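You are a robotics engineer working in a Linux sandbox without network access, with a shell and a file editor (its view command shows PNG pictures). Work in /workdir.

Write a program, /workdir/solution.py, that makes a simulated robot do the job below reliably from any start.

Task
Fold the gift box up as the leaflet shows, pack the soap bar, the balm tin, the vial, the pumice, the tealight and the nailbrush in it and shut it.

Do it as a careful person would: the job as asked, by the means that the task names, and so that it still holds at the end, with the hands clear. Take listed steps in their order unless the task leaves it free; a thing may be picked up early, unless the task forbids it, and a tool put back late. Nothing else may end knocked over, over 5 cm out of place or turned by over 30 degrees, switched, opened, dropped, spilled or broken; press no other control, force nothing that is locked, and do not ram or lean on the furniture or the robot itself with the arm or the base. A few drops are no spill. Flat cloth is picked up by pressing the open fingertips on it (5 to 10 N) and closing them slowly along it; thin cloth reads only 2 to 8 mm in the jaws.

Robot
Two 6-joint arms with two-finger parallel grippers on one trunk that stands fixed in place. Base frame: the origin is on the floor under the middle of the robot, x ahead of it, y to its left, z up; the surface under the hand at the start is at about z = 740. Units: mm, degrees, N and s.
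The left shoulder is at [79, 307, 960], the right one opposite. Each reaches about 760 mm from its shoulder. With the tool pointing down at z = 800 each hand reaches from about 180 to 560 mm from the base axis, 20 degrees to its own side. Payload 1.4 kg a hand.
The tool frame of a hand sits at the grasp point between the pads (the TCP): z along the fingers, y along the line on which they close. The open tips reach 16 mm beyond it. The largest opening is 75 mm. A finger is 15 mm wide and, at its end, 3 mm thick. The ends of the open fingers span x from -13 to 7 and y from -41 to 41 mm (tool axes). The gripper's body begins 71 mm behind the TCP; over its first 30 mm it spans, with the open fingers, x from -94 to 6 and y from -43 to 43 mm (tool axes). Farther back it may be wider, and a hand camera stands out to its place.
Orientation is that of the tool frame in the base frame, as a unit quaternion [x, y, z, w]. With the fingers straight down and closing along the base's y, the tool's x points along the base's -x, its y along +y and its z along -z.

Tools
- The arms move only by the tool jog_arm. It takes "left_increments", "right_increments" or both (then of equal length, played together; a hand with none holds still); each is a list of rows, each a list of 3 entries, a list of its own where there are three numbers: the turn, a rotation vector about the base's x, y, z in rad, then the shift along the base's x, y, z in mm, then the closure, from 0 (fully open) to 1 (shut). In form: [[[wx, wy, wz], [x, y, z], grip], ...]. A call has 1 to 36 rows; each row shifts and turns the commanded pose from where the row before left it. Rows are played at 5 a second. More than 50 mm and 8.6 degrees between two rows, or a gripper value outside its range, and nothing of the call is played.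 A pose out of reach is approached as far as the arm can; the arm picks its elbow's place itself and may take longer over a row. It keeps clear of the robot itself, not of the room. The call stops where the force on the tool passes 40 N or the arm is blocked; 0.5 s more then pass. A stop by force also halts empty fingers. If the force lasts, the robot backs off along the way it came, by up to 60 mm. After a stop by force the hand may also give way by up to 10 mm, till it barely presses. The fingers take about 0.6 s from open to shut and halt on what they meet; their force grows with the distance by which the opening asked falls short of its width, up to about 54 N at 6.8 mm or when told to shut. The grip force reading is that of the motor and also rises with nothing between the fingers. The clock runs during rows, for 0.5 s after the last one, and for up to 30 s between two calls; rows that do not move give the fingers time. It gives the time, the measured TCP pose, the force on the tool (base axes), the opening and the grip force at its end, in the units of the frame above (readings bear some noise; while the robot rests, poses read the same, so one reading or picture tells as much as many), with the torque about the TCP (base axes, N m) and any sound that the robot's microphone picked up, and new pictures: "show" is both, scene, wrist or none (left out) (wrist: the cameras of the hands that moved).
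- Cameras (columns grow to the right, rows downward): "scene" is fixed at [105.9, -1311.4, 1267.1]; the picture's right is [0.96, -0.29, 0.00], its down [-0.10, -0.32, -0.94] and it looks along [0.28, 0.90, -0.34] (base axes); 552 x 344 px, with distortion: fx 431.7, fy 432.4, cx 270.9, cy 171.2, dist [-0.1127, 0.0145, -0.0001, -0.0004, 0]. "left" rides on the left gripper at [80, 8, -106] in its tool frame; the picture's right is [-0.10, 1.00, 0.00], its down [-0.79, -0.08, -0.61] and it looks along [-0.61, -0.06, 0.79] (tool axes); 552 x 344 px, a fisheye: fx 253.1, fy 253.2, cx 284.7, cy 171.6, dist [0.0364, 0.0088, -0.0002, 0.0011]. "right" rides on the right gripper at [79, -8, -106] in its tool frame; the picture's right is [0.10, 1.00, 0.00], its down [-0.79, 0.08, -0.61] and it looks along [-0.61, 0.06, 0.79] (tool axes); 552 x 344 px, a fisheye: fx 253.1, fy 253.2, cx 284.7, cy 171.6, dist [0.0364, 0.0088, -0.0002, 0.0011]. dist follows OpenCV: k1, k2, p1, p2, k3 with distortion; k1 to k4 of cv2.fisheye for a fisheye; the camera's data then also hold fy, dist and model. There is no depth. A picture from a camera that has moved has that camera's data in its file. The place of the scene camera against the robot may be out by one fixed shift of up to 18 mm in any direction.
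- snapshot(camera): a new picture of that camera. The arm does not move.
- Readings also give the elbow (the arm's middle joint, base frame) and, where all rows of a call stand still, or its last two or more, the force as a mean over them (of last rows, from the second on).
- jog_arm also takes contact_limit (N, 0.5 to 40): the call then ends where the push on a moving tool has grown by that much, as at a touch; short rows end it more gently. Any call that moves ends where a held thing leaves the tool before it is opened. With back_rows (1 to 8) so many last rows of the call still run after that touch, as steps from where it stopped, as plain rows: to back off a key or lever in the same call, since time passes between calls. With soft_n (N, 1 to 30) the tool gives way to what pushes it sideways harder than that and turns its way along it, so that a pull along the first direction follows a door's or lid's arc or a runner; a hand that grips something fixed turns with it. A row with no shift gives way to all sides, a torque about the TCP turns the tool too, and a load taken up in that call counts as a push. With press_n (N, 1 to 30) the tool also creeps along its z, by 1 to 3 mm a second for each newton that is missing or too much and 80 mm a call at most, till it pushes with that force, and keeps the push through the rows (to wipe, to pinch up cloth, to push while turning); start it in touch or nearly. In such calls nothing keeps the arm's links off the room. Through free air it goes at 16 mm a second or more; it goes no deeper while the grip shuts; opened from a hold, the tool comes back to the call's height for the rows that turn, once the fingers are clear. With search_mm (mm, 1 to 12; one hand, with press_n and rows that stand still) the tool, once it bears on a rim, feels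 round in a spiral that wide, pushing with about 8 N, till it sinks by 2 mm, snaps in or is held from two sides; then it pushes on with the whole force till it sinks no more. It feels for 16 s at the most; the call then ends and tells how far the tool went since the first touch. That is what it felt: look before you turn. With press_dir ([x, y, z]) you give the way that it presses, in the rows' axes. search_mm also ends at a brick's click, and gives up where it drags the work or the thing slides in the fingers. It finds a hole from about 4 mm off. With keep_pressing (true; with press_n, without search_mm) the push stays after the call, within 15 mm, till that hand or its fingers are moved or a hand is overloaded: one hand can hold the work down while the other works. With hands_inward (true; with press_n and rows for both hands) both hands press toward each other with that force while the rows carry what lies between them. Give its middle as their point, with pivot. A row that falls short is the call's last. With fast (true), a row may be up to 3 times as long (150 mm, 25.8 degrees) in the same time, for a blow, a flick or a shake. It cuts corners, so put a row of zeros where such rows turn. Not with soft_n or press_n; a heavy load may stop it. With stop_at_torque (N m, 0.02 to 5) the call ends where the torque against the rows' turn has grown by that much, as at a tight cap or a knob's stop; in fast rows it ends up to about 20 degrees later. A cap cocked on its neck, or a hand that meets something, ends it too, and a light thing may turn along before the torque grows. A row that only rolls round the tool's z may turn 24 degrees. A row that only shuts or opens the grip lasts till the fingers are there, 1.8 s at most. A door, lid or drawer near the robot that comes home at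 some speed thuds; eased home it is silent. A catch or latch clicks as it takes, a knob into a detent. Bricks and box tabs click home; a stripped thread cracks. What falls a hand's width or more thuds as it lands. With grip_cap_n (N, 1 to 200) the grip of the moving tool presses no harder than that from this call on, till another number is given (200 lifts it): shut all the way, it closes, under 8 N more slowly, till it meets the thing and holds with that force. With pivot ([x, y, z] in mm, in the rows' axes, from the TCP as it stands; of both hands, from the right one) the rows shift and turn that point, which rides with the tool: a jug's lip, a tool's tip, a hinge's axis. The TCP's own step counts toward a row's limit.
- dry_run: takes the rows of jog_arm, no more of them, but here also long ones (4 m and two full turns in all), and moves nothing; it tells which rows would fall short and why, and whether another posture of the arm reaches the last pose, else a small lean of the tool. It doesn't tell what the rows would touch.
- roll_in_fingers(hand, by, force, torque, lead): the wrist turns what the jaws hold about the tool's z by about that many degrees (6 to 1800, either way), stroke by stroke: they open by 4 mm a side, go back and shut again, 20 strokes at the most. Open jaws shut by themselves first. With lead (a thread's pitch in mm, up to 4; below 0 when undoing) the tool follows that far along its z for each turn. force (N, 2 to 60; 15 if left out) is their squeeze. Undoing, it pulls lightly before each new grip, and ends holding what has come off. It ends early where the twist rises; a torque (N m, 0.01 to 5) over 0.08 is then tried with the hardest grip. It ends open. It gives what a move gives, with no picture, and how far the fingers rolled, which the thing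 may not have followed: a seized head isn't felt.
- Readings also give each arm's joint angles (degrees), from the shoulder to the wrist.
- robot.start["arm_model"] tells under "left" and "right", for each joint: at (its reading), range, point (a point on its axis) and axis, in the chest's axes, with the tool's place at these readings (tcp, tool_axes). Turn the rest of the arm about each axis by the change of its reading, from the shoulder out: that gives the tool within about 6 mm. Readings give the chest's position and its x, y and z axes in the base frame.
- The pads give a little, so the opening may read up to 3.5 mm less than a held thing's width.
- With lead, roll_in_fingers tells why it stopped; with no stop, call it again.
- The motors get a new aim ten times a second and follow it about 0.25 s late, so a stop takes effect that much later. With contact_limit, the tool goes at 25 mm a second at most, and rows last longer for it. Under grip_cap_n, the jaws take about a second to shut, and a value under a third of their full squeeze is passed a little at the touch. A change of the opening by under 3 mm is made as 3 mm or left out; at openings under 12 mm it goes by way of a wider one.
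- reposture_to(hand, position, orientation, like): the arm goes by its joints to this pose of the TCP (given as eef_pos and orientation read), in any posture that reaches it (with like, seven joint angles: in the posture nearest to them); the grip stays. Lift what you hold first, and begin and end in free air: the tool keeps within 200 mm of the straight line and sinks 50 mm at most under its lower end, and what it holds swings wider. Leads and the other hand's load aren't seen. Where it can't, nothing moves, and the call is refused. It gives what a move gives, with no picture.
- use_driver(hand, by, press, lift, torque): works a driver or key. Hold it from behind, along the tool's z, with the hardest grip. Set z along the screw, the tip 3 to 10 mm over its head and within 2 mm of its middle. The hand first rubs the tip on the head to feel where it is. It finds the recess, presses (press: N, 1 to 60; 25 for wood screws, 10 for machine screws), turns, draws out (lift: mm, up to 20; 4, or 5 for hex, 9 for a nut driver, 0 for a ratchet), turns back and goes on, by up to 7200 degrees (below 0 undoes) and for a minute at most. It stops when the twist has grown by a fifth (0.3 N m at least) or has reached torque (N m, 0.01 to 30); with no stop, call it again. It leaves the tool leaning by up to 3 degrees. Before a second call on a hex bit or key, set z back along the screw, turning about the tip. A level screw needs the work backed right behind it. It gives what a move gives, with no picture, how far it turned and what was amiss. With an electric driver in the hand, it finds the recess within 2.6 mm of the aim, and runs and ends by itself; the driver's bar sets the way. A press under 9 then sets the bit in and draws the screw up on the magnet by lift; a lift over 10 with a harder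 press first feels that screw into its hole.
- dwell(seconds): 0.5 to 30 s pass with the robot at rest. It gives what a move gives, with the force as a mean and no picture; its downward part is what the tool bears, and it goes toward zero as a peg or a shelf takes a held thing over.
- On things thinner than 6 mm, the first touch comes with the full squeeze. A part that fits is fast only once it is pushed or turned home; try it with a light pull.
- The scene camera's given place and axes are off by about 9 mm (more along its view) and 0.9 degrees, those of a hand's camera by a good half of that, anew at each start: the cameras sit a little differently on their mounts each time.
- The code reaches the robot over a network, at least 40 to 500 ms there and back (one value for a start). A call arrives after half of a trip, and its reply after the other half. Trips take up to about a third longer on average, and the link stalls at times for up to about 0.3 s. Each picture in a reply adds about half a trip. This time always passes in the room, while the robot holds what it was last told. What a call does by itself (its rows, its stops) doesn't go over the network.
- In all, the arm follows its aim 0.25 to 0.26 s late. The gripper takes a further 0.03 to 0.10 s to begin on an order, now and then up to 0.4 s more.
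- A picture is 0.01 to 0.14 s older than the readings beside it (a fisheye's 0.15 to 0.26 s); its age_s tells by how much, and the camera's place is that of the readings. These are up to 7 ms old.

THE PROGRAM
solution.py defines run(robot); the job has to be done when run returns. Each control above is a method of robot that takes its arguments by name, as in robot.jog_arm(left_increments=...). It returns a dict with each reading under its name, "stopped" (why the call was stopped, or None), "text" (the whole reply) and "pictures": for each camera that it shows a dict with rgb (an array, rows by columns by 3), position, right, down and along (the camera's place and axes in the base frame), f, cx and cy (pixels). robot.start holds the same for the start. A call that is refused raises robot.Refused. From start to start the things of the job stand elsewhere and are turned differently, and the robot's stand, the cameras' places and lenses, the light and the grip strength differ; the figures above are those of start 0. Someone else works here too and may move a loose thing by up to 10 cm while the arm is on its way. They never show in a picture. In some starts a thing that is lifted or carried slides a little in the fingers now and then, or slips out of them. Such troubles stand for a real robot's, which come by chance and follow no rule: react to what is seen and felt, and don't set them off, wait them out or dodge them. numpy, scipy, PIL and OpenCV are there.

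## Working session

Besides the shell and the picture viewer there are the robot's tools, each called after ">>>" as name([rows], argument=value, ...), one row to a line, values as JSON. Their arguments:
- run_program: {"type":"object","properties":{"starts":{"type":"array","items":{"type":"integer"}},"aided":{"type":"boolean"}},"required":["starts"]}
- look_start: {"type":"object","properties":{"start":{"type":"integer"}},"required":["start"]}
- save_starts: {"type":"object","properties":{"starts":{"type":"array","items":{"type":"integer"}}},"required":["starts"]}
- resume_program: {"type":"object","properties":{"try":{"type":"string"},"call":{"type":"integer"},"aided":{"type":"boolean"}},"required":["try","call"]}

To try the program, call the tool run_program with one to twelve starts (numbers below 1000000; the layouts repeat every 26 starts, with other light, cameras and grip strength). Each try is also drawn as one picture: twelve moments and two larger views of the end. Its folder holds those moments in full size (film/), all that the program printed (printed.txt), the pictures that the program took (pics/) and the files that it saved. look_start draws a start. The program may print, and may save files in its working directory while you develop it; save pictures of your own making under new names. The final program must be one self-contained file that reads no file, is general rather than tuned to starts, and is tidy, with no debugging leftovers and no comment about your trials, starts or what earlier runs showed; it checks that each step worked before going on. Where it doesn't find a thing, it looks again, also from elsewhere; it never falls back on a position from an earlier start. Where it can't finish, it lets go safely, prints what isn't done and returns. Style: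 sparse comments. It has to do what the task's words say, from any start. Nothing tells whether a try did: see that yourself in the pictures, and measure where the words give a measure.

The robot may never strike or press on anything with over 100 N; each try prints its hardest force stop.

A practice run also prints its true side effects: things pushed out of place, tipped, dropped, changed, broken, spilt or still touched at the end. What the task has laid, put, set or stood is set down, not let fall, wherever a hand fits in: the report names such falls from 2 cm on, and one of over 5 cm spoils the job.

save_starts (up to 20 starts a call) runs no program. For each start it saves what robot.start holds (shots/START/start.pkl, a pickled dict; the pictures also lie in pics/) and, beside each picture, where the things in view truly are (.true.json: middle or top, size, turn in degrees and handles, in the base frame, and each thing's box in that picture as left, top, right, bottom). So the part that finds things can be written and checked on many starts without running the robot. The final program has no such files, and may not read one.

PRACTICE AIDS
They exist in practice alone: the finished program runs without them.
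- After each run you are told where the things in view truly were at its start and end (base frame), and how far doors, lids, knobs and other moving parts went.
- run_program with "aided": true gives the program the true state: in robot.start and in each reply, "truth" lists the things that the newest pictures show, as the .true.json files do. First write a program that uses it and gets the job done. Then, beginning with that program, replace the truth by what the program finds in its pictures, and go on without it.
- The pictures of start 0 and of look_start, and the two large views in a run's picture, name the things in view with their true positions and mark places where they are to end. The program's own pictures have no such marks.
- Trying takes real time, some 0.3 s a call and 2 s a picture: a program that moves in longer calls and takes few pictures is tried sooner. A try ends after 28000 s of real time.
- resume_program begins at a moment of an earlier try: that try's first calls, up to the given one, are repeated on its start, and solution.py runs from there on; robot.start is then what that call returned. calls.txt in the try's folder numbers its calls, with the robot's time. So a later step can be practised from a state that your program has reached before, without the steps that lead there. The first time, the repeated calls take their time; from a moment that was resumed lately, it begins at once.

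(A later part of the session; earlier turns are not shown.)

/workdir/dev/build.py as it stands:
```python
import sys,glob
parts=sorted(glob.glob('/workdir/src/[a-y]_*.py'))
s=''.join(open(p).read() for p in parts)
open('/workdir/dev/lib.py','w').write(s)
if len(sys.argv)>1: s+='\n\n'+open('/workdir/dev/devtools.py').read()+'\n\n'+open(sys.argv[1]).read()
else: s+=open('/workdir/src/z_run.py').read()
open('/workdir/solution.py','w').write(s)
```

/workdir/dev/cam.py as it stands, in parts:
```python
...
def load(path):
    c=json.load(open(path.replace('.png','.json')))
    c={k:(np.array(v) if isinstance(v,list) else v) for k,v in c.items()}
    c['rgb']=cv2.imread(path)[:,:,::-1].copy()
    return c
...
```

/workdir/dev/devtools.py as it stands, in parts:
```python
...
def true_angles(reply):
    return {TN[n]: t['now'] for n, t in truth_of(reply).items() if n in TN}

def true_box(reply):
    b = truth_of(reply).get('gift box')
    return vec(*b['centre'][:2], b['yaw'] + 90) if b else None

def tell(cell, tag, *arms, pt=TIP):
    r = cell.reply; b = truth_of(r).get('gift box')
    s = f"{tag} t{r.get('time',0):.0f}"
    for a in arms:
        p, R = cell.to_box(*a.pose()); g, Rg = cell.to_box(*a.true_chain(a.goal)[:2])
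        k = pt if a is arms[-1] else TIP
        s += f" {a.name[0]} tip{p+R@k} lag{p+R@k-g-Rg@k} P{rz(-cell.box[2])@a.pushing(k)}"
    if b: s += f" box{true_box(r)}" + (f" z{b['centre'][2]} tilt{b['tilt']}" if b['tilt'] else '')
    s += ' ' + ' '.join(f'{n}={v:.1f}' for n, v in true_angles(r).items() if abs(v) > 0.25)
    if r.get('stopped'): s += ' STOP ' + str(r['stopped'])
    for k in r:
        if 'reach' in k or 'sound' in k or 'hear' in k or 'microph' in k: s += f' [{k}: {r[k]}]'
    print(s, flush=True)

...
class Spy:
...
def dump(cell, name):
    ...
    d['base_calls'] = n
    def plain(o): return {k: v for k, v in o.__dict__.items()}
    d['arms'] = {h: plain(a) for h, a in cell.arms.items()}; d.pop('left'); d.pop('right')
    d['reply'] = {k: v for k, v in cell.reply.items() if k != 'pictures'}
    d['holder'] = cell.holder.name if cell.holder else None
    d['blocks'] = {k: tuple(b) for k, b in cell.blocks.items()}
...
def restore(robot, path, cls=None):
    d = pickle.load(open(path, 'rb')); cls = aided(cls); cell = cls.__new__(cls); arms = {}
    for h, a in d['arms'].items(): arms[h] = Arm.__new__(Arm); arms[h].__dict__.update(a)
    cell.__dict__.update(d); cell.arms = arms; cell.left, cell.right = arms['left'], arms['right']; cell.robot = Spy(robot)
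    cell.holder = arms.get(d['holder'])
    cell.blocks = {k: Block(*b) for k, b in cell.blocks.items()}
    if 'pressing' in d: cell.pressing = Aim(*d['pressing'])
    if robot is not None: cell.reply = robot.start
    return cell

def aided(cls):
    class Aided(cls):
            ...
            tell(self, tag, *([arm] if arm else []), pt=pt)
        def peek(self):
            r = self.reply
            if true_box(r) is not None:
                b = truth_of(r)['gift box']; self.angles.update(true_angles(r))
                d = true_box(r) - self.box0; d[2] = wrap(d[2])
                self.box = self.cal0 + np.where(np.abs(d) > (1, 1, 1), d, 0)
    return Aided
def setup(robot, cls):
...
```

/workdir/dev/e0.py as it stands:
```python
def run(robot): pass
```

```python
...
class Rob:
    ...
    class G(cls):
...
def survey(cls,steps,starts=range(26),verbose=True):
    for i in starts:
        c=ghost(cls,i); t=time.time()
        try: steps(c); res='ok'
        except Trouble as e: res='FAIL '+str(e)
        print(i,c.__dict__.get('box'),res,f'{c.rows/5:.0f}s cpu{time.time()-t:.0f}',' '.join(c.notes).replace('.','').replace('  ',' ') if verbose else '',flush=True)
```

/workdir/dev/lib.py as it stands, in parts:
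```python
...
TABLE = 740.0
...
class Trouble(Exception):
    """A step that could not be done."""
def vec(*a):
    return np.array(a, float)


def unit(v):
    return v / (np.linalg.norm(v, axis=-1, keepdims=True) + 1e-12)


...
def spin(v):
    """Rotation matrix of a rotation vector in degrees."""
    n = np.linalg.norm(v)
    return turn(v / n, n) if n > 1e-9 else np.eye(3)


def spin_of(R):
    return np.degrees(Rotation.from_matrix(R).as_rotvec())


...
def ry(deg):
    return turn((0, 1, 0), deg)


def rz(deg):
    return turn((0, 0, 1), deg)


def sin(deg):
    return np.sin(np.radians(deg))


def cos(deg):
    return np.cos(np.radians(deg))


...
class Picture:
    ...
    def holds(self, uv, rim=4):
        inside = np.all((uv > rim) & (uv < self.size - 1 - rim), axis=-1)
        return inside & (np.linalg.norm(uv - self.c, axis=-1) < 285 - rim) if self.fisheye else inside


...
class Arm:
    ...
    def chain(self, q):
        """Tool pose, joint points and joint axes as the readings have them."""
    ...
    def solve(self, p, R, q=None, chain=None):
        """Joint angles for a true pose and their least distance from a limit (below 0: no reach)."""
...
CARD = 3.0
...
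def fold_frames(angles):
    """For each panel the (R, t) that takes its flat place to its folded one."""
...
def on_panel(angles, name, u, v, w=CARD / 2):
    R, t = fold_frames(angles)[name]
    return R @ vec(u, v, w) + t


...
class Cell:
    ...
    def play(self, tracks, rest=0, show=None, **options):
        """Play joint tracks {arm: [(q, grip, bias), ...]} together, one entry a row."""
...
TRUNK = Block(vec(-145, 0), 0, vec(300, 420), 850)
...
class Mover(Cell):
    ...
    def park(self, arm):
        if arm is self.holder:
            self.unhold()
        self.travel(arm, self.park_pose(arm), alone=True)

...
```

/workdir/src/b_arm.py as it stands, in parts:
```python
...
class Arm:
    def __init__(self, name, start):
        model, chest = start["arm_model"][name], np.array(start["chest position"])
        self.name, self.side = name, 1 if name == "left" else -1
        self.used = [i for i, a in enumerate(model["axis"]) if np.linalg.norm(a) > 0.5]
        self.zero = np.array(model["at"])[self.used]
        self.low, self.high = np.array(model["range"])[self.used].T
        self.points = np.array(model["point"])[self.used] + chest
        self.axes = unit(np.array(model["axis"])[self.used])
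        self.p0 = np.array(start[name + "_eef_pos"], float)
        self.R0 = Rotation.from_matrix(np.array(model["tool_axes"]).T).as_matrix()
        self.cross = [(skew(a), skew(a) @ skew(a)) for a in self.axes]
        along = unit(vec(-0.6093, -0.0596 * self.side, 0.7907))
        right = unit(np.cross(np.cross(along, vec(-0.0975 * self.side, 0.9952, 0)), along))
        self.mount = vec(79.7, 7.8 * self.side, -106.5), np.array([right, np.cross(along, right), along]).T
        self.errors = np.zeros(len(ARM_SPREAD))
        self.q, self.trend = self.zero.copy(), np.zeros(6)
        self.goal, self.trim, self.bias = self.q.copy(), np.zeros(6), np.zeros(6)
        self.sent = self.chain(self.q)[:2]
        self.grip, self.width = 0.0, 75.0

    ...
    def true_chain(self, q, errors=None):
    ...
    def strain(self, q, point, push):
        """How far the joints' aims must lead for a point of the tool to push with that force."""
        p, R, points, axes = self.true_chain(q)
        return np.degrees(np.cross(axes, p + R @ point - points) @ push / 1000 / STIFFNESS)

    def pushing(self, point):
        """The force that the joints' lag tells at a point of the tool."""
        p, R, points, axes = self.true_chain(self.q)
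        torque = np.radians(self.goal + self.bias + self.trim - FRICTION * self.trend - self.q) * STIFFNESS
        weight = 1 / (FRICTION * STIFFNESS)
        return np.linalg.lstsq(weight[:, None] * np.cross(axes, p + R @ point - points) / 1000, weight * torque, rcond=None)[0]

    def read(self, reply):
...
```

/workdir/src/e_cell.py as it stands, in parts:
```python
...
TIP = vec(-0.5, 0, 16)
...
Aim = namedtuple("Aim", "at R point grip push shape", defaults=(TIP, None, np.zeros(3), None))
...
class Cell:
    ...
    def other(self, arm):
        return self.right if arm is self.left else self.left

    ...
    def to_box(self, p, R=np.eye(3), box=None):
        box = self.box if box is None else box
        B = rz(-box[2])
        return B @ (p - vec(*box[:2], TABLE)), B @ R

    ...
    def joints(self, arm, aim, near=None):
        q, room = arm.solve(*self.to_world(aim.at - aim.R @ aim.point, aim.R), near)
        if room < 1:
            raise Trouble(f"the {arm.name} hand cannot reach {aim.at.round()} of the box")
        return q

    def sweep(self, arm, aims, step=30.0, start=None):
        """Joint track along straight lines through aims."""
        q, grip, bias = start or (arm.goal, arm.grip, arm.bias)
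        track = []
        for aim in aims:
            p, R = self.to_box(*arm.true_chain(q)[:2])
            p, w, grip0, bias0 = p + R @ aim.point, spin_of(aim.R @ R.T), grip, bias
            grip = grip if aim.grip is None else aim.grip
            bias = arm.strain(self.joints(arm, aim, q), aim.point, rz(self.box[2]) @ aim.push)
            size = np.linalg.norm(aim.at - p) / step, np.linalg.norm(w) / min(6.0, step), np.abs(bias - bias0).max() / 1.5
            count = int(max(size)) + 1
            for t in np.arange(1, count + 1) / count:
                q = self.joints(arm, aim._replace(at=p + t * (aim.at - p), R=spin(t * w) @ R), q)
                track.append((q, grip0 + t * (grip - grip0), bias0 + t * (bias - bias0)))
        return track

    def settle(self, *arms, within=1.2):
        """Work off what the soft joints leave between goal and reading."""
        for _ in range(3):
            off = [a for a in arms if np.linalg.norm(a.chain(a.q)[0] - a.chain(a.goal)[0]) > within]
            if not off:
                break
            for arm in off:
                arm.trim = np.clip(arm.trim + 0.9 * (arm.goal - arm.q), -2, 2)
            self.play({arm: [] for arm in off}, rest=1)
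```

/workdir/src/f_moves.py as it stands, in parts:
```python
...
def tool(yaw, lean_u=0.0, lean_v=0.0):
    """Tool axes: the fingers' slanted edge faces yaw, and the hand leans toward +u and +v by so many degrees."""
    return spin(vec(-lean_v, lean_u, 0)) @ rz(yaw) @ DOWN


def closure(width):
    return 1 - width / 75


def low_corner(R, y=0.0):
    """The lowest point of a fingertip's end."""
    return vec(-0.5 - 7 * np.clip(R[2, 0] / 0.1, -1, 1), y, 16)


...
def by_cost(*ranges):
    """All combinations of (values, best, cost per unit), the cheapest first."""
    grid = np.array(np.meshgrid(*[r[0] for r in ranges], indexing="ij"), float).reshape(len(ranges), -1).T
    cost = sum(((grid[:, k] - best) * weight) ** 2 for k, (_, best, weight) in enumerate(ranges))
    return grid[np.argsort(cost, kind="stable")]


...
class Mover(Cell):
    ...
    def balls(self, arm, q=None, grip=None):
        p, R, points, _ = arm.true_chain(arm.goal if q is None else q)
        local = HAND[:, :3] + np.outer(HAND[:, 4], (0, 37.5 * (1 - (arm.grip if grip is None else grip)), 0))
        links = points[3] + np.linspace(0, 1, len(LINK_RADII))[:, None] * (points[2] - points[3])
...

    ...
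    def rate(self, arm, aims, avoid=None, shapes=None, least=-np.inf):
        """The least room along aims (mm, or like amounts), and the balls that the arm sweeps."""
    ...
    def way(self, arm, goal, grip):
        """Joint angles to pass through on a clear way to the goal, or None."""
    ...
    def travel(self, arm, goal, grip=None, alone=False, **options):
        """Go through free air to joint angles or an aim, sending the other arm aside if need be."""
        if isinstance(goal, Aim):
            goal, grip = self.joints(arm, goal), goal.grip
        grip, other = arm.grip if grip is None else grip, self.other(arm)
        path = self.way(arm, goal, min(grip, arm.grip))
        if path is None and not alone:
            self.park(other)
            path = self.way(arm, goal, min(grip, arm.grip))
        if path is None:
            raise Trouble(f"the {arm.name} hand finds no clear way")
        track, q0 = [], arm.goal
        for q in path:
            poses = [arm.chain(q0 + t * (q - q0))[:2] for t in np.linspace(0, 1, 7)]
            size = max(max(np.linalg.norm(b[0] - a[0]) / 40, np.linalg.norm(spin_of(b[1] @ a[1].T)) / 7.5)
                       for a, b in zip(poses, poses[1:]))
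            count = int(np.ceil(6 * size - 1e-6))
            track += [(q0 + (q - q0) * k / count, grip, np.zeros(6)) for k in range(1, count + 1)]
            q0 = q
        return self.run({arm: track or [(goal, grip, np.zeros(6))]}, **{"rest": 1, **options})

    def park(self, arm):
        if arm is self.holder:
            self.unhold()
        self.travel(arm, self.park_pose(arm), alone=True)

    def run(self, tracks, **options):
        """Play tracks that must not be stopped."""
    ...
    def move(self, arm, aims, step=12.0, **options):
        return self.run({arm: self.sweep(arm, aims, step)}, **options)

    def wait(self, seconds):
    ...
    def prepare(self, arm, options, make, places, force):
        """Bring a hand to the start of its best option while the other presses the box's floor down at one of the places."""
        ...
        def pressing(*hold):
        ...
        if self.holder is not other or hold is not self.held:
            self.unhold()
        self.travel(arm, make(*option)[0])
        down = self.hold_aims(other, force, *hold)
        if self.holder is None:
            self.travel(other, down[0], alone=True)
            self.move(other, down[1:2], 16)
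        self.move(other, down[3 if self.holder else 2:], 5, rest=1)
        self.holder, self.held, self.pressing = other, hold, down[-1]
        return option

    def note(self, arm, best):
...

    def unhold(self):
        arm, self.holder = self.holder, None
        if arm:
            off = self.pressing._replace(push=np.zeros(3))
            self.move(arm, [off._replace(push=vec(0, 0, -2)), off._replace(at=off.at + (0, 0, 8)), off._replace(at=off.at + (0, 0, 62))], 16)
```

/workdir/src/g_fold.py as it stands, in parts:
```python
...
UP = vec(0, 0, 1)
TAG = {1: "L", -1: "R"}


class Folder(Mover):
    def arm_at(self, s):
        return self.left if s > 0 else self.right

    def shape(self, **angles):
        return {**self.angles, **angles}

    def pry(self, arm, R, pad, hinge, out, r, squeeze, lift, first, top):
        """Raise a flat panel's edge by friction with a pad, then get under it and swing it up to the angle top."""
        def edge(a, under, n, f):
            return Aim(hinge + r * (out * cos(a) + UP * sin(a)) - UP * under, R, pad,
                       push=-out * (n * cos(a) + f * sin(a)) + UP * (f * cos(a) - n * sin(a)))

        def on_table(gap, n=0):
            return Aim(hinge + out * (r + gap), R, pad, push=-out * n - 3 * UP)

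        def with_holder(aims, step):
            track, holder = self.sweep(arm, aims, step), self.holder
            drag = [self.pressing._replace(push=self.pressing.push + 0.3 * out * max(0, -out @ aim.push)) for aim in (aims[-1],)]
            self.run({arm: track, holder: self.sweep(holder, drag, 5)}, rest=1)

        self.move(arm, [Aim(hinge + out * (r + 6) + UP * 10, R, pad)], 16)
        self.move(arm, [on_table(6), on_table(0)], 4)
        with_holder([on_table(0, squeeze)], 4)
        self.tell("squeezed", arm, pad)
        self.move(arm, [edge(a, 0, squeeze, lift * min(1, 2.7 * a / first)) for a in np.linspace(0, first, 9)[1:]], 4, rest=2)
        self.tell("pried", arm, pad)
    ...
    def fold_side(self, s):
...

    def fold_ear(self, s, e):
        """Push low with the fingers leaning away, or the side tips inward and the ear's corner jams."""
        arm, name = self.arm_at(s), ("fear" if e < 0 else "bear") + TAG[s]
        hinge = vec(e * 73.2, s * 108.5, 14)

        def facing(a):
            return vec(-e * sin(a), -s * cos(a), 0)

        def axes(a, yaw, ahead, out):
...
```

```bash
cd /workdir; cp -r src tmp/src_v1; python - <<'EOF'
import re
p='src/e_cell.py'; s=open(p).read()
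a=s.index('    def sweep(self'); b=s.index('    def settle(')
s=s[:a]+'''    def sweep(self, plans, step):
        """Joint tracks along straight lines through each arm's aims, in step with each other."""
        tracks = {arm: [(arm.goal, arm.grip, arm.bias)] for arm in plans}
        for aims in zip(*plans.values()):
            legs, size = [], 0
            for arm, aim in zip(plans, aims):
                q, grip, bias = tracks[arm][-1]
                p, R = self.to_box(*arm.true_chain(q)[:2])
                wide = 0 if aim.grip is None else aim.grip - grip
                point = aim.point + (0, 37.5 * wide * np.sign(aim.point[1]), 0)
                p, w = p + R @ point, spin_of(aim.R @ R.T)
                lead = arm.strain(self.joints(arm, aim, q), aim.point, rz(self.box[2]) @ aim.push) - bias
                size = max(size, np.linalg.norm(aim.at - p) / step, np.linalg.norm(w) / min(6.0, step), np.abs(lead).max() / 1.5)
                legs.append((arm, aim, p, R, point, w, grip, wide, bias, lead))
            for arm, aim, p, R, point, w, grip, wide, bias, lead in legs:
                for t in np.linspace(0, 1, int(size) + 2)[1:]:
                    between = Aim(p + t * (aim.at - p), spin(t * w) @ R, point + t * (aim.point - point))
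                    tracks[arm].append((self.joints(arm, between, tracks[arm][-1][0]), grip + t * wide, bias + t * lead))
        return {arm: track[1:] for arm, track in tracks.items()}

'''+s[b:]
open(p,'w').write(s)

p='src/b_arm.py'; s=open(p).read()
s=s.replace("self.grip, self.width = 0.0, 75.0","self.grip, self.width, self.exit = 0.0, 75.0, []")
open(p,'w').write(s)

p='src/f_moves.py'; s=open(p).read()
s=s.replace('''        if isinstance(goal, Aim):
            goal, grip''','''        self.leave(arm)
        if isinstance(goal, Aim):
            goal, grip''')
s=s.replace('''        if arm is self.holder:
            self.unhold()
        self.travel(arm, self.park_pose''','''        self.travel(arm, self.park_pose''')
s=s.replace('''        return self.run({arm: self.sweep(arm, aims, step)}, **options)
''','''        return self.together({arm: aims}, step, **options)

    def together(self, plans, step=12.0, **options):
        return self.run(self.sweep(plans, step), **options)

    def leave(self, *arms):
        """Let go of the box."""
        plans = {arm: arm.exit for arm in arms if arm.exit}
        for arm in plans:
            arm.exit, self.holder = [], None if arm is self.holder else self.holder
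        if any(aims[0].grip is not None for aims in plans.values()):
            self.together({arm: aims[:1] for arm, aims in plans.items()}, rest=1)
        if plans:
            self.together(plans, 14)
''')
s=s.replace('''            self.unhold()
        self.travel(arm, make''','''            self.leave(other)
        self.travel(arm, make''')
s=s.replace('''        self.holder, self.held, self.pressing = other, hold, down[-1]
''','''        self.holder, self.held, self.pressing = other, hold, down[-1]
        other.exit = [down[2], down[1], down[0]._replace(grip=None)]
''')
s=s[:s.index('    def unhold(self)')].rstrip()+'\n'
open(p,'w').write(s)

p='src/g_fold.py'; s=open(p).read()
s=s[:s.index('    def fold_ear(')]
s=s.replace('''            track, holder = self.sweep(arm, aims, step), self.holder
            drag = [self.pressing._replace(push=self.pressing.push + 0.3 * out * max(0, -out @ aim.push)) for aim in (aims[-1],)]
            self.run({arm: track, holder: self.sweep(holder, drag, 5)}, rest=1)
''','''            drag = [self.pressing._replace(push=self.pressing.push + 0.3 * out * max(0, -out @ aim.push)) for aim in aims]
            self.together({arm: aims, self.holder: drag}, step, rest=1)
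''')
s=s.replace('''TAG = {1: "L", -1: "R"}
''','''TAG = {1: "L", -1: "R"}
SHUT = 1.0


def grasp(name, u, v, way, flip):
    """A grip on a panel by its faces: the fingertips at the flat place (u, v), pointing along the heading way."""
    z, y = vec(cos(way), sin(way), 0), vec(0, 0, flip)
    return name, vec(u, v, CARD / 2), np.array([np.cross(y, z), y, z]).T


def upright_grasp(name, s, u, w, lean, facing=1):
    """A grip from above on a side or an ear, w over the table, leaning toward +u, the slanted edge facing +u or -u."""
    return grasp(name + TAG[s], u, s * (104.9 + w), -s * (90 + lean), -s * facing)


def gripping(hold, shape, back=0.0, grip=None):
    name, at, R = hold
    Q, t = fold_frames(shape)[name]
    return Aim(Q @ (at - back * R[:, 2]) + t, Q @ R, TIP, grip, shape=shape)


def carried(aim, Q, about, shift=(0, 0, 0)):
    return aim._replace(at=Q @ (aim.at - about) + about + shift, R=Q @ aim.R)


def springs_to(held):
    """Where a crease comes to rest after it was held at an angle."""
    return max(0.0, 0.62 * held - 5.5)
''')
s+='''    def take_hold(self, holds, shape, width=40, back=42):
        """Grip panels {arm: grasp} that stand about as in shape."""
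        for arm, hold in holds.items():
            self.travel(arm, gripping(hold, shape, back, closure(width)), alone=bool(self.other(arm).exit), rest=0)
        self.together({arm: [gripping(hold, shape)] for arm, hold in holds.items()}, 12, rest=1)
        self.together({arm: [gripping(hold, shape, grip=SHUT)] for arm, hold in holds.items()}, rest=2)
        for arm, hold in holds.items():
            arm.hold = gripping(hold, shape)
            arm.exit = [gripping(hold, shape, grip=closure(24)), gripping(hold, shape, back)]

    def hold_sides(self, arms, u=0, lean=-10):
        self.take_hold({arm: upright_grasp("side", arm.side, u, 18, lean) for arm in arms}, self.shape(sideL=90, sideR=90))

    def place(self, box):
        """With both sides in the hands, slide the box to a new place."""
        Q, shift = rz(box[2] - self.box[2]), self.to_box(vec(*box[:2], TABLE))[0]
        self.together({arm: [carried(arm.hold, Q, np.zeros(3), shift)] for arm in self.arms.values()}, 6, rest=2)
        self.box = np.array(box, float)
        self.settle(self.left, self.right)

    def tilt(self, e, top):
        """With both sides in the hands, rock the tray over its front (e = -1) or back crease, so the table bends that wall."""
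        def at(arm, a, f):
            return carried(arm.hold, ry(e * a), vec(e * 76.6, 0, CARD / 2))._replace(push=-f * UP)

        self.together({arm: [at(arm, a, 1.5) for a in np.linspace(0, top, 7)[1:]] for arm in self.arms.values()}, 5)
        self.wait(5)
        self.tell("tilted", self.right)
        self.together({arm: [at(arm, a, 0) for a in np.linspace(top, 0, 7)[1:]] for arm in self.arms.values()}, 6, rest=2)
        self.angles["front" if e < 0 else "back"] = springs_to(top)

    def fold_ear(self, s, e, most, end):
        """Turn an ear in by strokes of the wrist, far enough that it springs back to the angle end."""
        arm, name = self.arm_at(s), ("fear" if e < 0 else "bear")
        others = self.balls(self.other(arm))

        def shape(a):
            return self.shape(**{name + TAG[s]: a, "side" + TAG[s]: 88})

        def hold(facing, lean):
            return upright_grasp(name, s, e * (73.2 + (32 if facing == e else 40)), 31, e * lean, facing)

        def stroke(facing, lean):
            """The first and last angle in reach."""
            g, start = hold(facing, lean), self.angles[name + TAG[s]]
            fits = lambda a, back=0: self.rate(arm, [gripping(g, shape(a), back, SHUT)], others)[0] > 4
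            first = next((a for a in start + np.arange(0, 26, 5) if fits(a) and fits(a, 32)), None)
            last = first
            while last is not None and last < most and fits(min(most, last + 5)):
                last = min(most, last + 5)
            return (-1 if first is None else last - 0.1 * abs(lean) - 0.1 * (first - start)), first, last, facing, lean

        for _ in range(3):
            score, first, last, *option = max(stroke(facing, lean) for facing in (e, -e) for lean in (0, -12, 12))
            self.note(arm, (score, (first or 0, last or 0, *option), None))
            if score < self.angles[name + TAG[s]] + 20:
                break
            g = hold(*option)
            self.take_hold({arm: g}, shape(first), 50, 32)
            self.tell("ear", arm)
            self.move(arm, [gripping(g, shape(a)) for a in np.linspace(first, last, 2 + int((last - first) / 12))[1:]], 6)
            self.wait(5 if last > most - 8 else 2)
            self.tell("held", arm)
            rest = max(first, min(end, springs_to(last) + 6))
            self.move(arm, [gripping(g, shape(a)) for a in np.linspace(last, rest, 6)[1:]], 6)
            arm.exit = [gripping(g, shape(rest), grip=closure(16)), gripping(g, shape(rest), 32)]
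            self.leave(arm)
            self.angles[name + TAG[s]] = min(end, springs_to(last))
            self.tell("off")
            if last > most - 8:
                return
        raise Trouble("an ear is out of reach")

    def roll_front(self, arm):
        """Push the front wall up, then roll the inner wall over the ears between the fingers."""
        def axes(lean_u, lean_v):
            R = tool(-90 * arm.side, lean_u, arm.side * lean_v)
            return R, np.sign(R[0, 1])

        def raising(a, f, v, lean_u, lean_v, gap=0):
            (R, inward), shape = axes(lean_u * max(0, 1 - a / 90), lean_v), self.shape(front=a)
            at = on_panel(shape, "inner", -180.5, v, 0.5) - (gap, 0, 0)
            return Aim(at, R, vec(-0.5, inward * 5.3, 3), SHUT, f * vec(cos(15), 0, sin(15)), shape)

        def rolling(a, f, v, lean_u, lean_v):
            top = min(90, 0.62 * a)
            (R, inward), shape = axes(0, lean_v), self.shape(front=90, top=top, inner=a - top)
            Q, t = fold_frames(shape)["inner"]
            at = Q @ vec(-168, v, 0) + t - (np.interp(a, (80, 100), (3, 0)), 0, 0)
            width = max(0, at[0] + 78.1 + np.interp(a, (90, 130), (4, 0)))
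            push = f * vec(max(0, Q[0, 2]), 0, Q[2, 2])
            return Aim(at, R, low_corner(R, inward * (width / 2 + 1e-3)), closure(width), push, shape)

        start = self.angles["front"]

        def outline(*option):
            outside = raising(start, 0, *option, gap=10)
            return [outside._replace(at=outside.at + 25 * UP), outside, raising(60, 3, *option),
                    rolling(10, 5, *option), rolling(90, 7, *option), rolling(170, 7, *option)]

        options = by_cost(((-59, -20, 0, 20, 59), 20 * arm.side, 0.2), ((-10, 0, 10), -10, 1), ((0, 12), 0, 1))
        option = self.prepare(arm, options, outline, [(20, -arm.side * 45), (45, -arm.side * 60)], 18)
        self.move(arm, outline(*option)[1:2] + [raising(start, 0, *option)], 8)
        self.move(arm, [raising(a, 3.5 - a / 60, *option) for a in np.linspace(start + 5, 90, 7)], 7, rest=2)
        self.tell("front up", arm)
        for a in (15, 30, 45, 60, 75, 90, 105, 120, 135, 150, 165, 180):
            self.move(arm, [rolling(a, 6, *option)], 4, rest=1)
            self.tell(f"roll {a} w{arm.width:.0f}", arm, rolling(a, 6, *option).point)
        end = rolling(180, 0, *option)
        self.move(arm, [end._replace(point=TIP, at=end.at - (4.8, 0, 0), grip=SHUT)], rest=4)
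        self.tell(f"pinched w{arm.width:.1f}", arm)
        self.wait(3)
        arm.exit = [end._replace(point=TIP, at=end.at - (4.8, 0, 0), grip=closure(30)), end._replace(point=TIP, at=end.at + (-4.8, 0, 50), grip=None)]
        self.leave(arm)
        self.angles.update(front=90, top=90, inner=90, sideL=90, sideR=90, fearL=90, fearR=90)
        self.tell("off")

    def tell(self, *a):
        pass
'''
open(p,'w').write(s)

p='dev/devtools.py'; s=open(p).read()
s=s.replace("def plain(o): return {k: v for k, v in o.__dict__.items()}","""def plain(o):
        d = dict(o.__dict__); d['exit'] = [tuple(a) for a in o.exit]
        if d.get('hold'): d['hold'] = tuple(d['hold'])
        return d""")
s=s.replace("arms[h].__dict__.update(a)\n","""arms[h].__dict__.update(a)
    for a in arms.values():
        a.exit = [Aim(*x) for x in getattr(a, 'exit', [])]
        if getattr(a, 'hold', None): a.hold = Aim(*a.hold)
""")
s=s.replace("""    s += ' ' + ' '.join(f'{n}={v:.1f}' for n, v in true_angles(r).items() if abs(v) > 0.25)""",
"""    old = cell.__dict__.setdefault('told', {})
    new = {n: v for n, v in true_angles(r).items() if abs(v - old.get(n, 0)) > 1.4}; old.update(new)
    s += ' ' + ' '.join(f'{n}={v:.0f}' for n, v in new.items())""")
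s=s.replace("""    if b: s += f" box{true_box(r)}" + (f" z{b['centre'][2]} tilt{b['tilt']}" if b['tilt'] else '')""",
"""    if b and (np.abs(true_box(r) - cell.__dict__.get('told_box', 0)).max() > 0.5 or b['tilt']):
        cell.told_box = true_box(r); s += f" box{true_box(r)}" + (f" z{b['centre'][2]} tilt{b['tilt']}" if b['tilt'] else '')""")
s=s.replace("""s += f" {a.name[0]} tip{p+R@k} lag{p+R@k-g-Rg@k} P{rz(-cell.box[2])@a.pushing(k)}\"""",
"""f = lambda x, n=0: ','.join(f'{c:.{n}f}' for c in x)
        s += f" {a.name[0]} tip[{f(p+R@k)}] lag[{f(p+R@k-g-Rg@k)}] P[{f(rz(-cell.box[2])@a.pushing(k), 1)}]\"""")
s=s.replace("""self.box = self.cal0 + np.where(np.abs(d) > (1, 1, 1), d, 0)""","""d = self.cal0 + d - self.box
                if np.abs(d).max() > 1.5: print('peek moves box by', d)
                self.box = self.box + np.where(np.abs(d) > 1.5, d, 0)""")
s=s.replace("""        def peek(self):""","""        def note(self, arm, b):
            print(' plan', arm.name, *[None if o is None else np.round(o).astype(int).tolist() for o in b[1:]], round(b[0]))
        def peek(self):""")
open(p,'w').write(s)
EOF
cat > dev/g2.py <<'EOF'
from ghost import *
import ghost as G
G.HOLDS=True
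def steps(c):
    L,R=c.left,c.right
    c.fold_side(-1); c.fold_side(1); c.leave(L,R)
    c.hold_sides([L,R]); c.place(vec(350,-50,-4))
    for s in (-1,1):
        a=c.arm_at(s)
        c.fold_ear(s,1,158,94); c.fold_ear(s,-1,150,85); c.hold_sides([a])
    c.place(vec(397,-60,-7)); c.leave(L,R)
    c.hold_sides([L,R],0,10); c.tilt(-1,55); c.leave(L,R)
    c.roll_front(R)
survey(Folder,steps,[1])
EOF
python dev/build.py dev/e0.py; cd dev; python g2.py
```

```text
1 [397. -60.  -7.] ok 288s cpu9 r[-5]h[0,28,-20,-15,30]17 l[-5]h[0,-28,0,-15,20]20 r[0,150,1,0]h[-]150 r[88,158,-1,0]h[-]158 r[20,150,-1,0]h[-]148 l[0,150,1,0]h[-]150 l[92,158,-1,0]h[-]158 l[10,150,-1,0]h[-]149 r[-59,0,0]h[20,45,-20,0,20]10
```

```bash
cd /workdir; ls runs/017_start1; cat > dev/e6.py <<'EOF'
def run(robot):
    c = restore(robot, '/workdir/runs/017_start1/sides.state', Folder); c.blocks['trunk'] = TRUNK
    L, R = c.left, c.right
    off = c.pressing._replace(push=np.zeros(3))
    c.holder.exit = [off._replace(push=vec(0, 0, -2)), off._replace(at=off.at + (0, 0, 8)), off._replace(at=off.at + (0, 0, 62))]
    try:
        c.leave(L, R); c.park(L); c.park(R)
        c.hold_sides([L, R]); c.place(vec(350, -50, -4) + c.cal0 - c.box0); c.peek(); c.tell('placed', R)
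        for s in (-1, 1):
            a = c.arm_at(s)
            c.fold_ear(s, 1, 156, 94); c.fold_ear(s, -1, 150, 85); c.hold_sides([a]); c.peek()
        c.place(vec(397, -60, -7) + c.cal0 - c.box0); c.leave(L, R); c.peek(); c.tell('ears')
        dump(c, 'ears')
        c.hold_sides([L, R], 0, 10); c.tilt(-1, 55); c.leave(L, R); c.peek(); c.tell('bent')
        dump(c, 'bent')
        c.roll_front(R); c.peek()
        dump(c, 'rolled')
    except Trouble as e: print('TROUBLE', e)
    c.play({R: []}, rest=1, show='both')
EOF
python dev/build.py dev/e6.py
```

```text
calls.txt
ears.state
film
film.png
pics
printed.txt
sides.state
solution.py
```

>>> resume_program(try="017_start1", call=29, aided=true)

```text
start 1: the program ran to its end; ended at 306 s after 99 calls; force stops 0; side effects: gift box is still touched; picture: runs/021_start1/film.png
truly, at the start (base frame, mm): gift box middle [362.0, -56.0, 741.0], turned -97.0 degrees; soap bar middle [357.0, 182.0, 757.0], turned -96.0 degrees; gift box inside top [364.0, -56.0, 743.0], turned -97.0 degrees; balm tin middle [440.0, 167.0, 757.0], turned -110.0 degrees; vial middle [524.0, 151.0, 757.0], turned -103.0 degrees; pumice middle [339.0, -346.0, 757.0], turned 59.0 degrees; tealight middle [418.0, -379.0, 756.0], turned 67.0 degrees; nailbrush middle [496.0, -413.0, 757.0], turned 73.0 degrees; yellow t-shirt middle [492.0, 481.0, 773.0], its own corners (two of the hem, then the upper outer ends) [[507.0, 525.0, 741.0], [512.0, 470.0, 741.0], [511.0, 382.0, 741.0], [441.0, 526.0, 741.0]], the middle of its top edge [490.0, 451.0, 797.0], 19% lying open; muslin middle [504.0, -653.0, 754.0], its own corners [[494.0, -583.0, 741.0], [440.0, -628.0, 741.0], [534.0, -691.0, 767.0],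 [579.0, -621.0, 741.0]], 22% lying open; brush board middle [418.0, -379.0, 744.0], turned 67.0 degrees; soap board middle [440.0, 167.0, 744.0], turned -100.0 degrees; gift box left front ear middle [276.0, 86.0, 741.0], turned to -0.0 degrees (shut 90.0, open 0.0); gift box left side middle [378.0, 74.0, 741.0], turned to 0.0 degrees (shut 90.0, open 0.0)
truly, at the end (base frame, mm): gift box middle [391.0, -61.0, 741.0], turned -96.0 degrees; soap bar middle [354.0, 184.0, 757.0], turned -95.0 degrees; gift box inside top [393.0, -61.0, 743.0], turned -96.0 degrees; balm tin middle [439.0, 172.0, 757.0], turned -109.0 degrees; vial middle [522.0, 158.0, 757.0], turned -102.0 degrees; pumice middle [339.0, -346.0, 757.0], turned 59.0 degrees; tealight middle [418.0, -379.0, 756.0], turned 67.0 degrees; nailbrush middle [496.0, -413.0, 757.0], turned 73.0 degrees; gift box left back ear middle [473.0, 18.0, 773.0], turned to 90.7 degrees (shut 90.0, open 0.0); gift box left side middle [404.0, 52.0, 765.0], turned to 72.8 degrees (shut 90.0, open 0.0); gift box right front ear middle [277.0, -161.0, 765.0], turned to -0.1 degrees (shut 90.0, open 0.0); gift box back wall middle [492.0, -72.0, 743.0], turned to 4.1 degrees (shut 90.0, open 0.0); gift box front wall middle [291.0, -50.0, 742.0], turned to 0.6 degrees (shut 90.0, open 0.0); gift box right side middle [379.0, -172.0, 766.0], turned to 77.1 degrees (shut 90.0, open 0.0); gift box wall top middle [263.0, -47.0, 743.0], turned to 8.1 degrees (shut 90.0, open 0.0); gift box inner wall middle [236.0, -44.0, 747.0], turned to 0.9 degrees (shut 90.0, open 0.0)
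truly, parts that move: gift box left front ear turns from 90 (shut) to 0 (open) degrees: -0 at the start, -0 to -0 on the way, 0 at the end; gift box left side turns from 90 (shut) to 0 (open) degrees: 0 at the start, 0 to 90.2 on the way, 72.8 at the end; gift box right side turns from 90 (shut) to 0 (open) degrees: 76.9 at the start, 76.4 to 90.6 on the way, 77.1 at the end; gift box front wall turns from 90 (shut) to 0 (open) degrees: 0 at the start, -0.4 to 2.4 on the way, 0.6 at the end; gift box back wall turns from 90 (shut) to 0 (open) degrees: 0.1 at the start, -1.2 to 20.7 on the way, 4.1 at the end; gift box left back ear turns from 90 (shut) to 0 (open) degrees: 0.1 at the start, 0 to 156.1 on the way, 90.7 at the end; gift box right front ear turns from 90 (shut) to 0 (open) degrees: 0 at the start, -0.1 to 0 on the way, -0.1 at the end; gift box right back ear turns from 90 (shut) to 0 (open) degrees: 0 at the start, -0.1 to 150 on the way, 88.2 at the end
t [84, 156, -1, 0] None 156
ear t127 r tip[76,-67,31] lag[-1,1,-1] P[-0.1,-0.4,0.4] box[351. -50.  -4.] bearR=84
held t136 r tip[49,-88,31] lag[12,3,-1] P[-1.8,-0.1,2.1] box[362. -56.   2.] z746.0 tilt2 bearR=150 sideR=83
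off t142 box[353. -53.  -3.] bearR=89 sideR=76
 plan right [20, 150, -1, 0] None 148
ear t151 r tip[-104,-97,54] lag[0,-0,-0] P[-0.5,0.1,1.5]  [right hand out of reach, approached as far as the arm can: row 1 (row 1: the arm would meet the robot's body; short by 11.0 mm and 0.0 degrees)]
held t158 r tip[-104,-96,53] lag[0,-0,-0] P[-0.5,0.1,1.6] 
off t168 
peek moves box by [ 0. -2.  1.]
 plan left [0, 156, 1, 0] None 156
ear t182 l tip[106,108,30] lag[1,0,-1] P[0.2,-0.3,-1.0] box[353. -52.  -3.] sideR=91 sideL=88
held t194 l tip[45,96,31] lag[1,2,-1] P[-0.0,0.2,0.4] bearL=156
off t200 box[354. -52.  -3.] bearL=91 sideL=73
 plan left [10, 150, -1, 0] None 149
ear t205 l tip[-105,104,55] lag[0,0,-0] P[-0.4,0.1,1.6] box[354. -52.  -4.]  [left hand out of reach, approached as far as the arm can: row 1 (row 1: the arm would meet the robot's body; short by 14.0 mm and 0.0 degrees)]
held t212 l tip[-105,103,54] lag[0,0,0] P[-0.4,0.1,1.4] 
off t222 
ears t237 box[396. -61.  -7.] sideR=77
CHECKPOINT ears call 96
tilted t252 r tip[-33,-105,90] lag[13,1,16] P[2.6,1.7,-7.5] box[368. -55.  -6.] z816.0 tilt36 sideL=89 sideR=90 front=2
peek moves box by [-5. -1.  1.]
bent t260 box[392. -61.  -6.] sideR=77 sideL=73 back=4
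CHECKPOINT bent call 105
 plan right [-59, 0, 0] [20, 45, -20, 0, 20] 10
front up t278 r tip[-70,-56,95] lag[13,3,2] P[-0.5,0.2,0.2] front=1 top=8
roll 15 w11 t280 r tip[-35,-49,96] lag[35,10,4] P[-0.2,-0.0,0.2] 
roll 30 w21 t281 r tip[-29,-50,92] lag[32,9,3] P[0.1,-0.1,-0.7] 
roll 45 w29 t283 r tip[-27,-51,82] lag[26,8,-1] P[-0.1,-0.1,-0.1] 
roll 60 w36 t284 r tip[-29,-54,71] lag[16,5,-4] P[-0.2,0.0,0.3] 
roll 75 w42 t286 r tip[-36,-59,55] lag[5,0,-11] P[-0.4,0.3,0.9] 
roll 90 w45 t287 r tip[-43,-62,44] lag[-6,-3,-12] P[-0.3,0.1,0.5] 
roll 105 w45 t289 r tip[-44,-63,33] lag[-8,-4,-12] P[-0.2,0.1,0.6] 
roll 120 w39 t290 r tip[-46,-63,25] lag[-8,-4,-11] P[0.1,-0.1,0.6] 
roll 135 w33 t292 r tip[-51,-62,17] lag[-7,-3,-10] P[-0.2,-0.0,1.1] 
roll 150 w26 t294 r tip[-56,-62,13] lag[-6,-3,-7] P[-0.0,0.2,0.9] 
roll 165 w19 t295 r tip[-62,-61,11] lag[-3,-2,-6] P[-0.2,0.2,1.6] 
roll 180 w10 t297 r tip[-70,-61,12] lag[-1,-2,-3] P[-0.3,0.0,1.1] 
pinched w0.0 t299 r tip[-74,-60,12] lag[-0,-1,-3] P[-0.2,0.1,0.4] 
off t305 
CHECKPOINT rolled call 127
```

```bash
cd /workdir; head -22 runs/021_start1/printed.txt | cut -c1-250
```

```text
peek moves box by [ 3.  0. -0.]
placed t97 r tip[-3,-108,17] lag[0,-1,-1] P[0.0,-0.1,0.4] box[353. -50.  -4.] sideR=90 sideL=89
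 plan right [0, 145, 1, 0] None 145
ear t104 r tip[105,-107,31] lag[-1,0,-0] P[0.2,0.2,-0.3] box[352. -50.  -4.] sideR=88
held t112 r tip[48,-90,31] lag[1,-1,-1] P[-0.1,0.2,-0.4] box[352. -50.  -3.] bearR=145
off t118 bearR=81 sideR=76
 plan right [84, 156, -1, 0] None 156
ear t127 r tip[76,-67,31] lag[-1,1,-1] P[-0.1,-0.4,0.4] box[351. -50.  -4.] bearR=84
held t136 r tip[49,-88,31] lag[12,3,-1] P[-1.8,-0.1,2.1] box[362. -56.   2.] z746.0 tilt2 bearR=150 sideR=83
off t142 box[353. -53.  -3.] bearR=89 sideR=76
 plan right [20, 150, -1, 0] None 148
ear t151 r tip[-104,-97,54] lag[0,-0,-0] P[-0.5,0.1,1.5]  [right hand out of reach, approached as far as the arm can: row 1 (row 1: the arm would meet the robot's body; short by 11.0 mm and 0.0 degrees)]
held t158 r tip[-104,-96,53] lag[0,-0,-0] P[-0.5,0.1,1.6] 
off t168 
peek moves box by [ 0. -2.  1.]
 plan left [0, 156, 1, 0] None 156
ear t182 l tip[106,108,30] lag[1,0,-1] P[0.2,-0.3,-1.0] box[353. -52.  -3.] sideR=91 sideL=88
held t194 l tip[45,96,31] lag[1,2,-1] P[-0.0,0.2,0.4] bearL=156
off t200 box[354. -52.  -3.] bearL=91 sideL=73
 plan left [10, 150, -1, 0] None 149
ear t205 l tip[-105,104,55] lag[0,0,-0] P[-0.4,0.1,1.6] box[354. -52.  -4.]  [left hand out of reach, approached as far as the arm can: row 1 (row 1: the arm would meet the robot's body; short by 14.0 mm and 0.0 degrees)]
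held t212 l tip[-105,103,54] lag[0,0,0] P[-0.4,0.1,1.4] 
```

View /workdir/runs/021_start1/film.png

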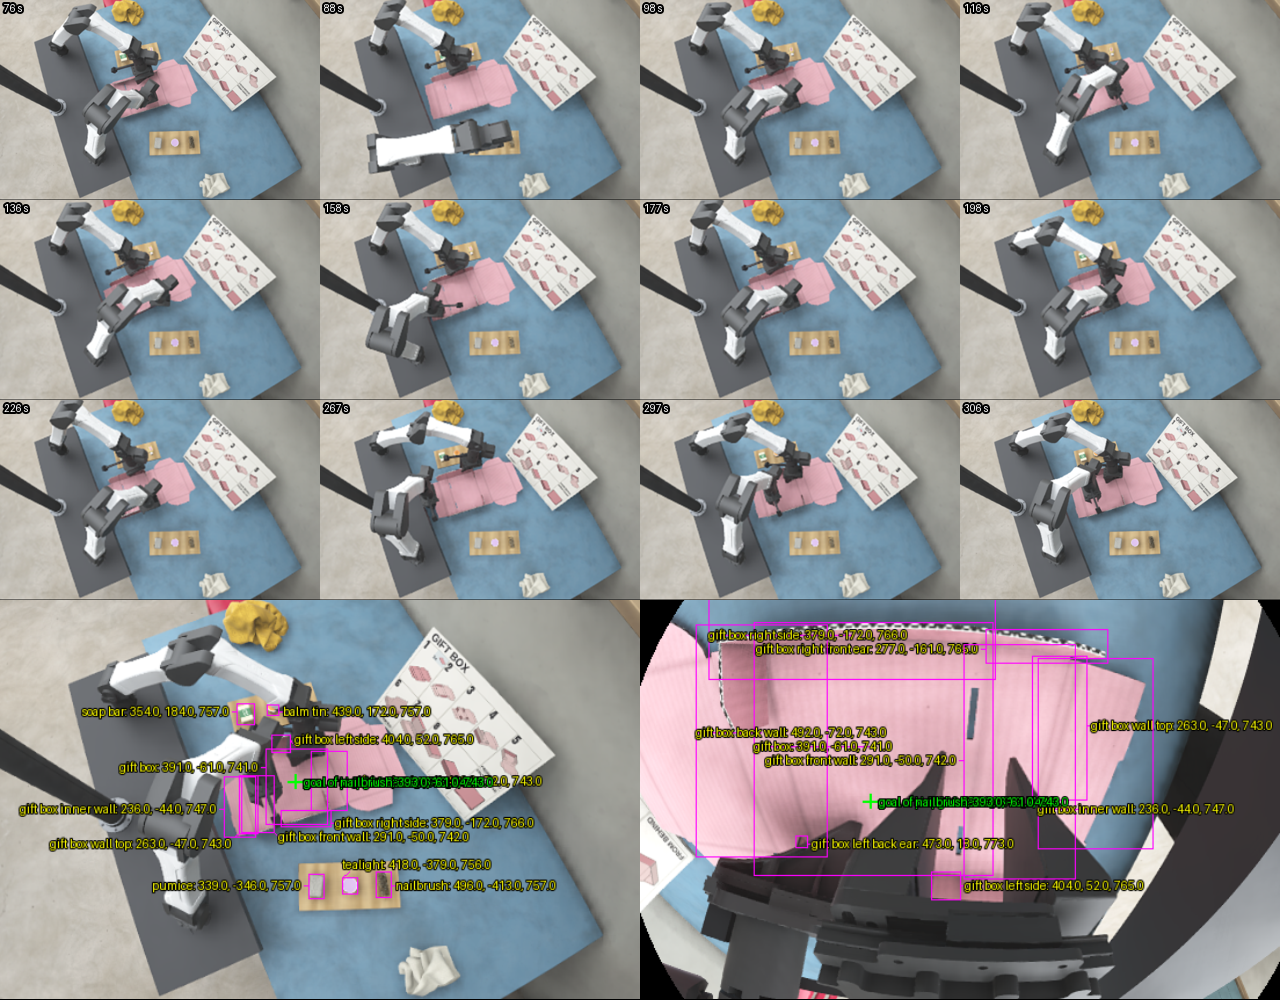

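```bash
cd /workdir; cat dev/e5.py; python - <<'EOF'
import sys,pickle; sys.path.insert(0,'dev')
from lib import *
np.set_printoptions(precision=1,suppress=True,linewidth=170)
box,el,er,cov=pickle.load(open('dev/cal1.pkl','rb')); print(el,er)
st=pickle.load(open('shots/1/start.pkl','rb'))
a=Arm('right',st); a.errors=er
q,_=a.solve(vec(240,-140,810),tool(156)); print(q,a.chain(q)[:3])
EOF
```

```text
import re
def limit(c, R1, p1, d, n=35, grip=1.0):
    arm = c.right; p0, R0 = arm.sent
    rows = [[np.radians(spin_of(R1 @ R0.T)).tolist(), (p1 - p0).tolist(), grip]] + [[[0, 0, 0], list(map(float, d)), grip]] * n
    t = c.robot.robot.dry_run(right_increments=rows)['text']
    m = re.search(r'\(row (\d+): ([^;]*); short by ([\d.]+)', t)
    if not m: return 'free'
    k = int(m.group(1)); p = p1 + (k - 1) * vec(*d) - unit(vec(*d)) * float(m.group(3))
    q, _ = arm.solve(p, R1, chain=arm.chain); e = arm.errors; arm.errors = e * 0; arm.errors[6:8] = -0.2
    b = c.balls(arm, q, grip); arm.errors = e
    g = [c.gap_to_room(b[j:j + 1] + (0, 0, 0, 0)) if b[j, 2] - b[j, 3] > 790 else 99 for j in range(len(b))]
    return f"{p} row{k} {m.group(2)[:34]} mygap {min(g):.0f} ball {int(np.argmin(g))}"
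def run(robot):
    c = setup(robot, Folder); c.blocks = {'trunk': TRUNK}
    c.travel(c.right, vec(20, 10, 85, 85, 90, 0))
    for name, R1, p1, d in (
        ('tip top', rz(90) @ DOWN, (120, -60, 930), (0, 0, -3)),
        ('tip top2', rz(90) @ DOWN, (130, -150, 930), (0, 0, -3)),
        ('cam down', DOWN, (200, -60, 800), (0, 0, -3)),
        ('cam pitch20', tool(0, -20), (225, -60, 830), (0, 0, -3)),
        ('cam pitch30', tool(0, -30), (240, -60, 830), (0, 0, -3)),
        ('cam pitch30 x', tool(0, -30), (350, -60, 760), (-5, 0, 0)),
        ('cam pitch10 x', tool(0, -10), (330, -60, 765), (-5, 0, 0)),
        ('motor x', tool(170), (330, -20, 765), (-5, 0, 0)),
        ('motor x lean', tool(170, 20), (330, -20, 765), (-5, 0, 0)),
        ('side x', tool(90), (330, -60, 757), (-5, 0, 0)),
        ('side x lean', tool(90, 15), (330, -60, 757), (-5, 0, 0)),
        ('side x lean-', tool(90, -12), (330, -60, 757), (-5, 0, 0)),
        ('y-200', DOWN, (330, -200, 765), (-5, 0, 0)),
        ('y-280', DOWN, (330, -280, 765), (-5, 0, 0)),
        ('y-280 90', tool(90), (330, -280, 765), (-5, 0, 0)),
        ('y-280 60', tool(60, 0, -10), (330, -280, 765), (-5, 0, 0)),
        ('y0 pole', tool(60), (250, 0, 950), (-7, 0, 0)),
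        ): print(name, limit(c, R1, vec(*p1), d))
    print('open', limit(c, tool(90), vec(330, -60, 757), (-5, 0, 0), grip=0.0))
[-0.1  0.9  0.1  0.1 -0.7 -2.1  0.   0.   0.4 -0.8 -0.1  9.7  2.5  4.3  0.   0.   0.  -2.2  2.2  6.2] [  0.    1.5  -0.8  -4.1  -0.4   2.6   0.1  -0.1  -0.4  -1.   -0.2 -11.7  -3.5   6.1   0.4   0.4  -0.   -8.1  -1.7  -0.2]
[  49.     6.3  140.9   36.6   89.4 -109.7] (array([ 242.2, -151.1,  807.9]), array([[ 0.9, -0.4, -0.1],
       [-0.4, -0.9, -0. ],
       [-0. ,  0.1, -1. ]]), array([[  60.1, -299.8,  919.1],
       [  73.2, -284.7,  960. ],
       [  92.2, -262.8, 1222.4],
       [ 212.4, -124.5, 1049.1],
       [ 235.1,  -98.5,  972.7],
       [ 207.4, -129.8,  940.1]]))
```

```bash
cd /workdir; cat > dev/e5.py <<'EOF'
import re
def limit(c, R1, p1, d, n=35, grip=1.0):
    arm = c.right; p0, R0 = arm.sent
    rows = [[np.radians(spin_of(R1 @ R0.T)).tolist(), (p1 - p0).tolist(), grip]] + [[[0, 0, 0], list(map(float, d)), grip]] * n
    t = c.robot.robot.dry_run(right_increments=rows)['text']
    m = re.search(r'\(row (\d+): ([^;]*); short by ([\d.]+)', t)
    if not m: return None
    k = int(m.group(1)); p = p1 + (k - 1) * vec(*d) - unit(vec(*d)) * float(m.group(3))
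    return p, R1, k, m.group(2), grip, t
def run(robot):
    c = setup(robot, Folder); c.blocks = {'trunk': TRUNK}
    c.travel(c.right, Aim(vec(-20, -90, 120), tool(40), TIP, 1.0))
    rng = np.random.default_rng(1); out = []; t0 = time.time()
    for k in range(700):
        yaw = rng.uniform(-75, 165); lu, lv = (0, 0) if k % 3 == 0 else (rng.uniform(-45, 12), rng.uniform(-20, 15))
        y = rng.uniform(-290, -40); z = rng.uniform(757, 860); R = tool(yaw, lu, lv)
        if c.right.solve(vec(360, y, z), R, chain=c.right.chain)[1] < 1: continue
        r = limit(c, R, vec(360, y, z), (-6, 0, 0), grip=float(k % 5 > 0))
        out.append((yaw, lu, lv, y, z, r))
    pickle.dump(out, open('probe.pkl', 'wb')); print(len(out), time.time() - t0)
EOF
python dev/build.py dev/e5.py
```

```text
(no output)
```

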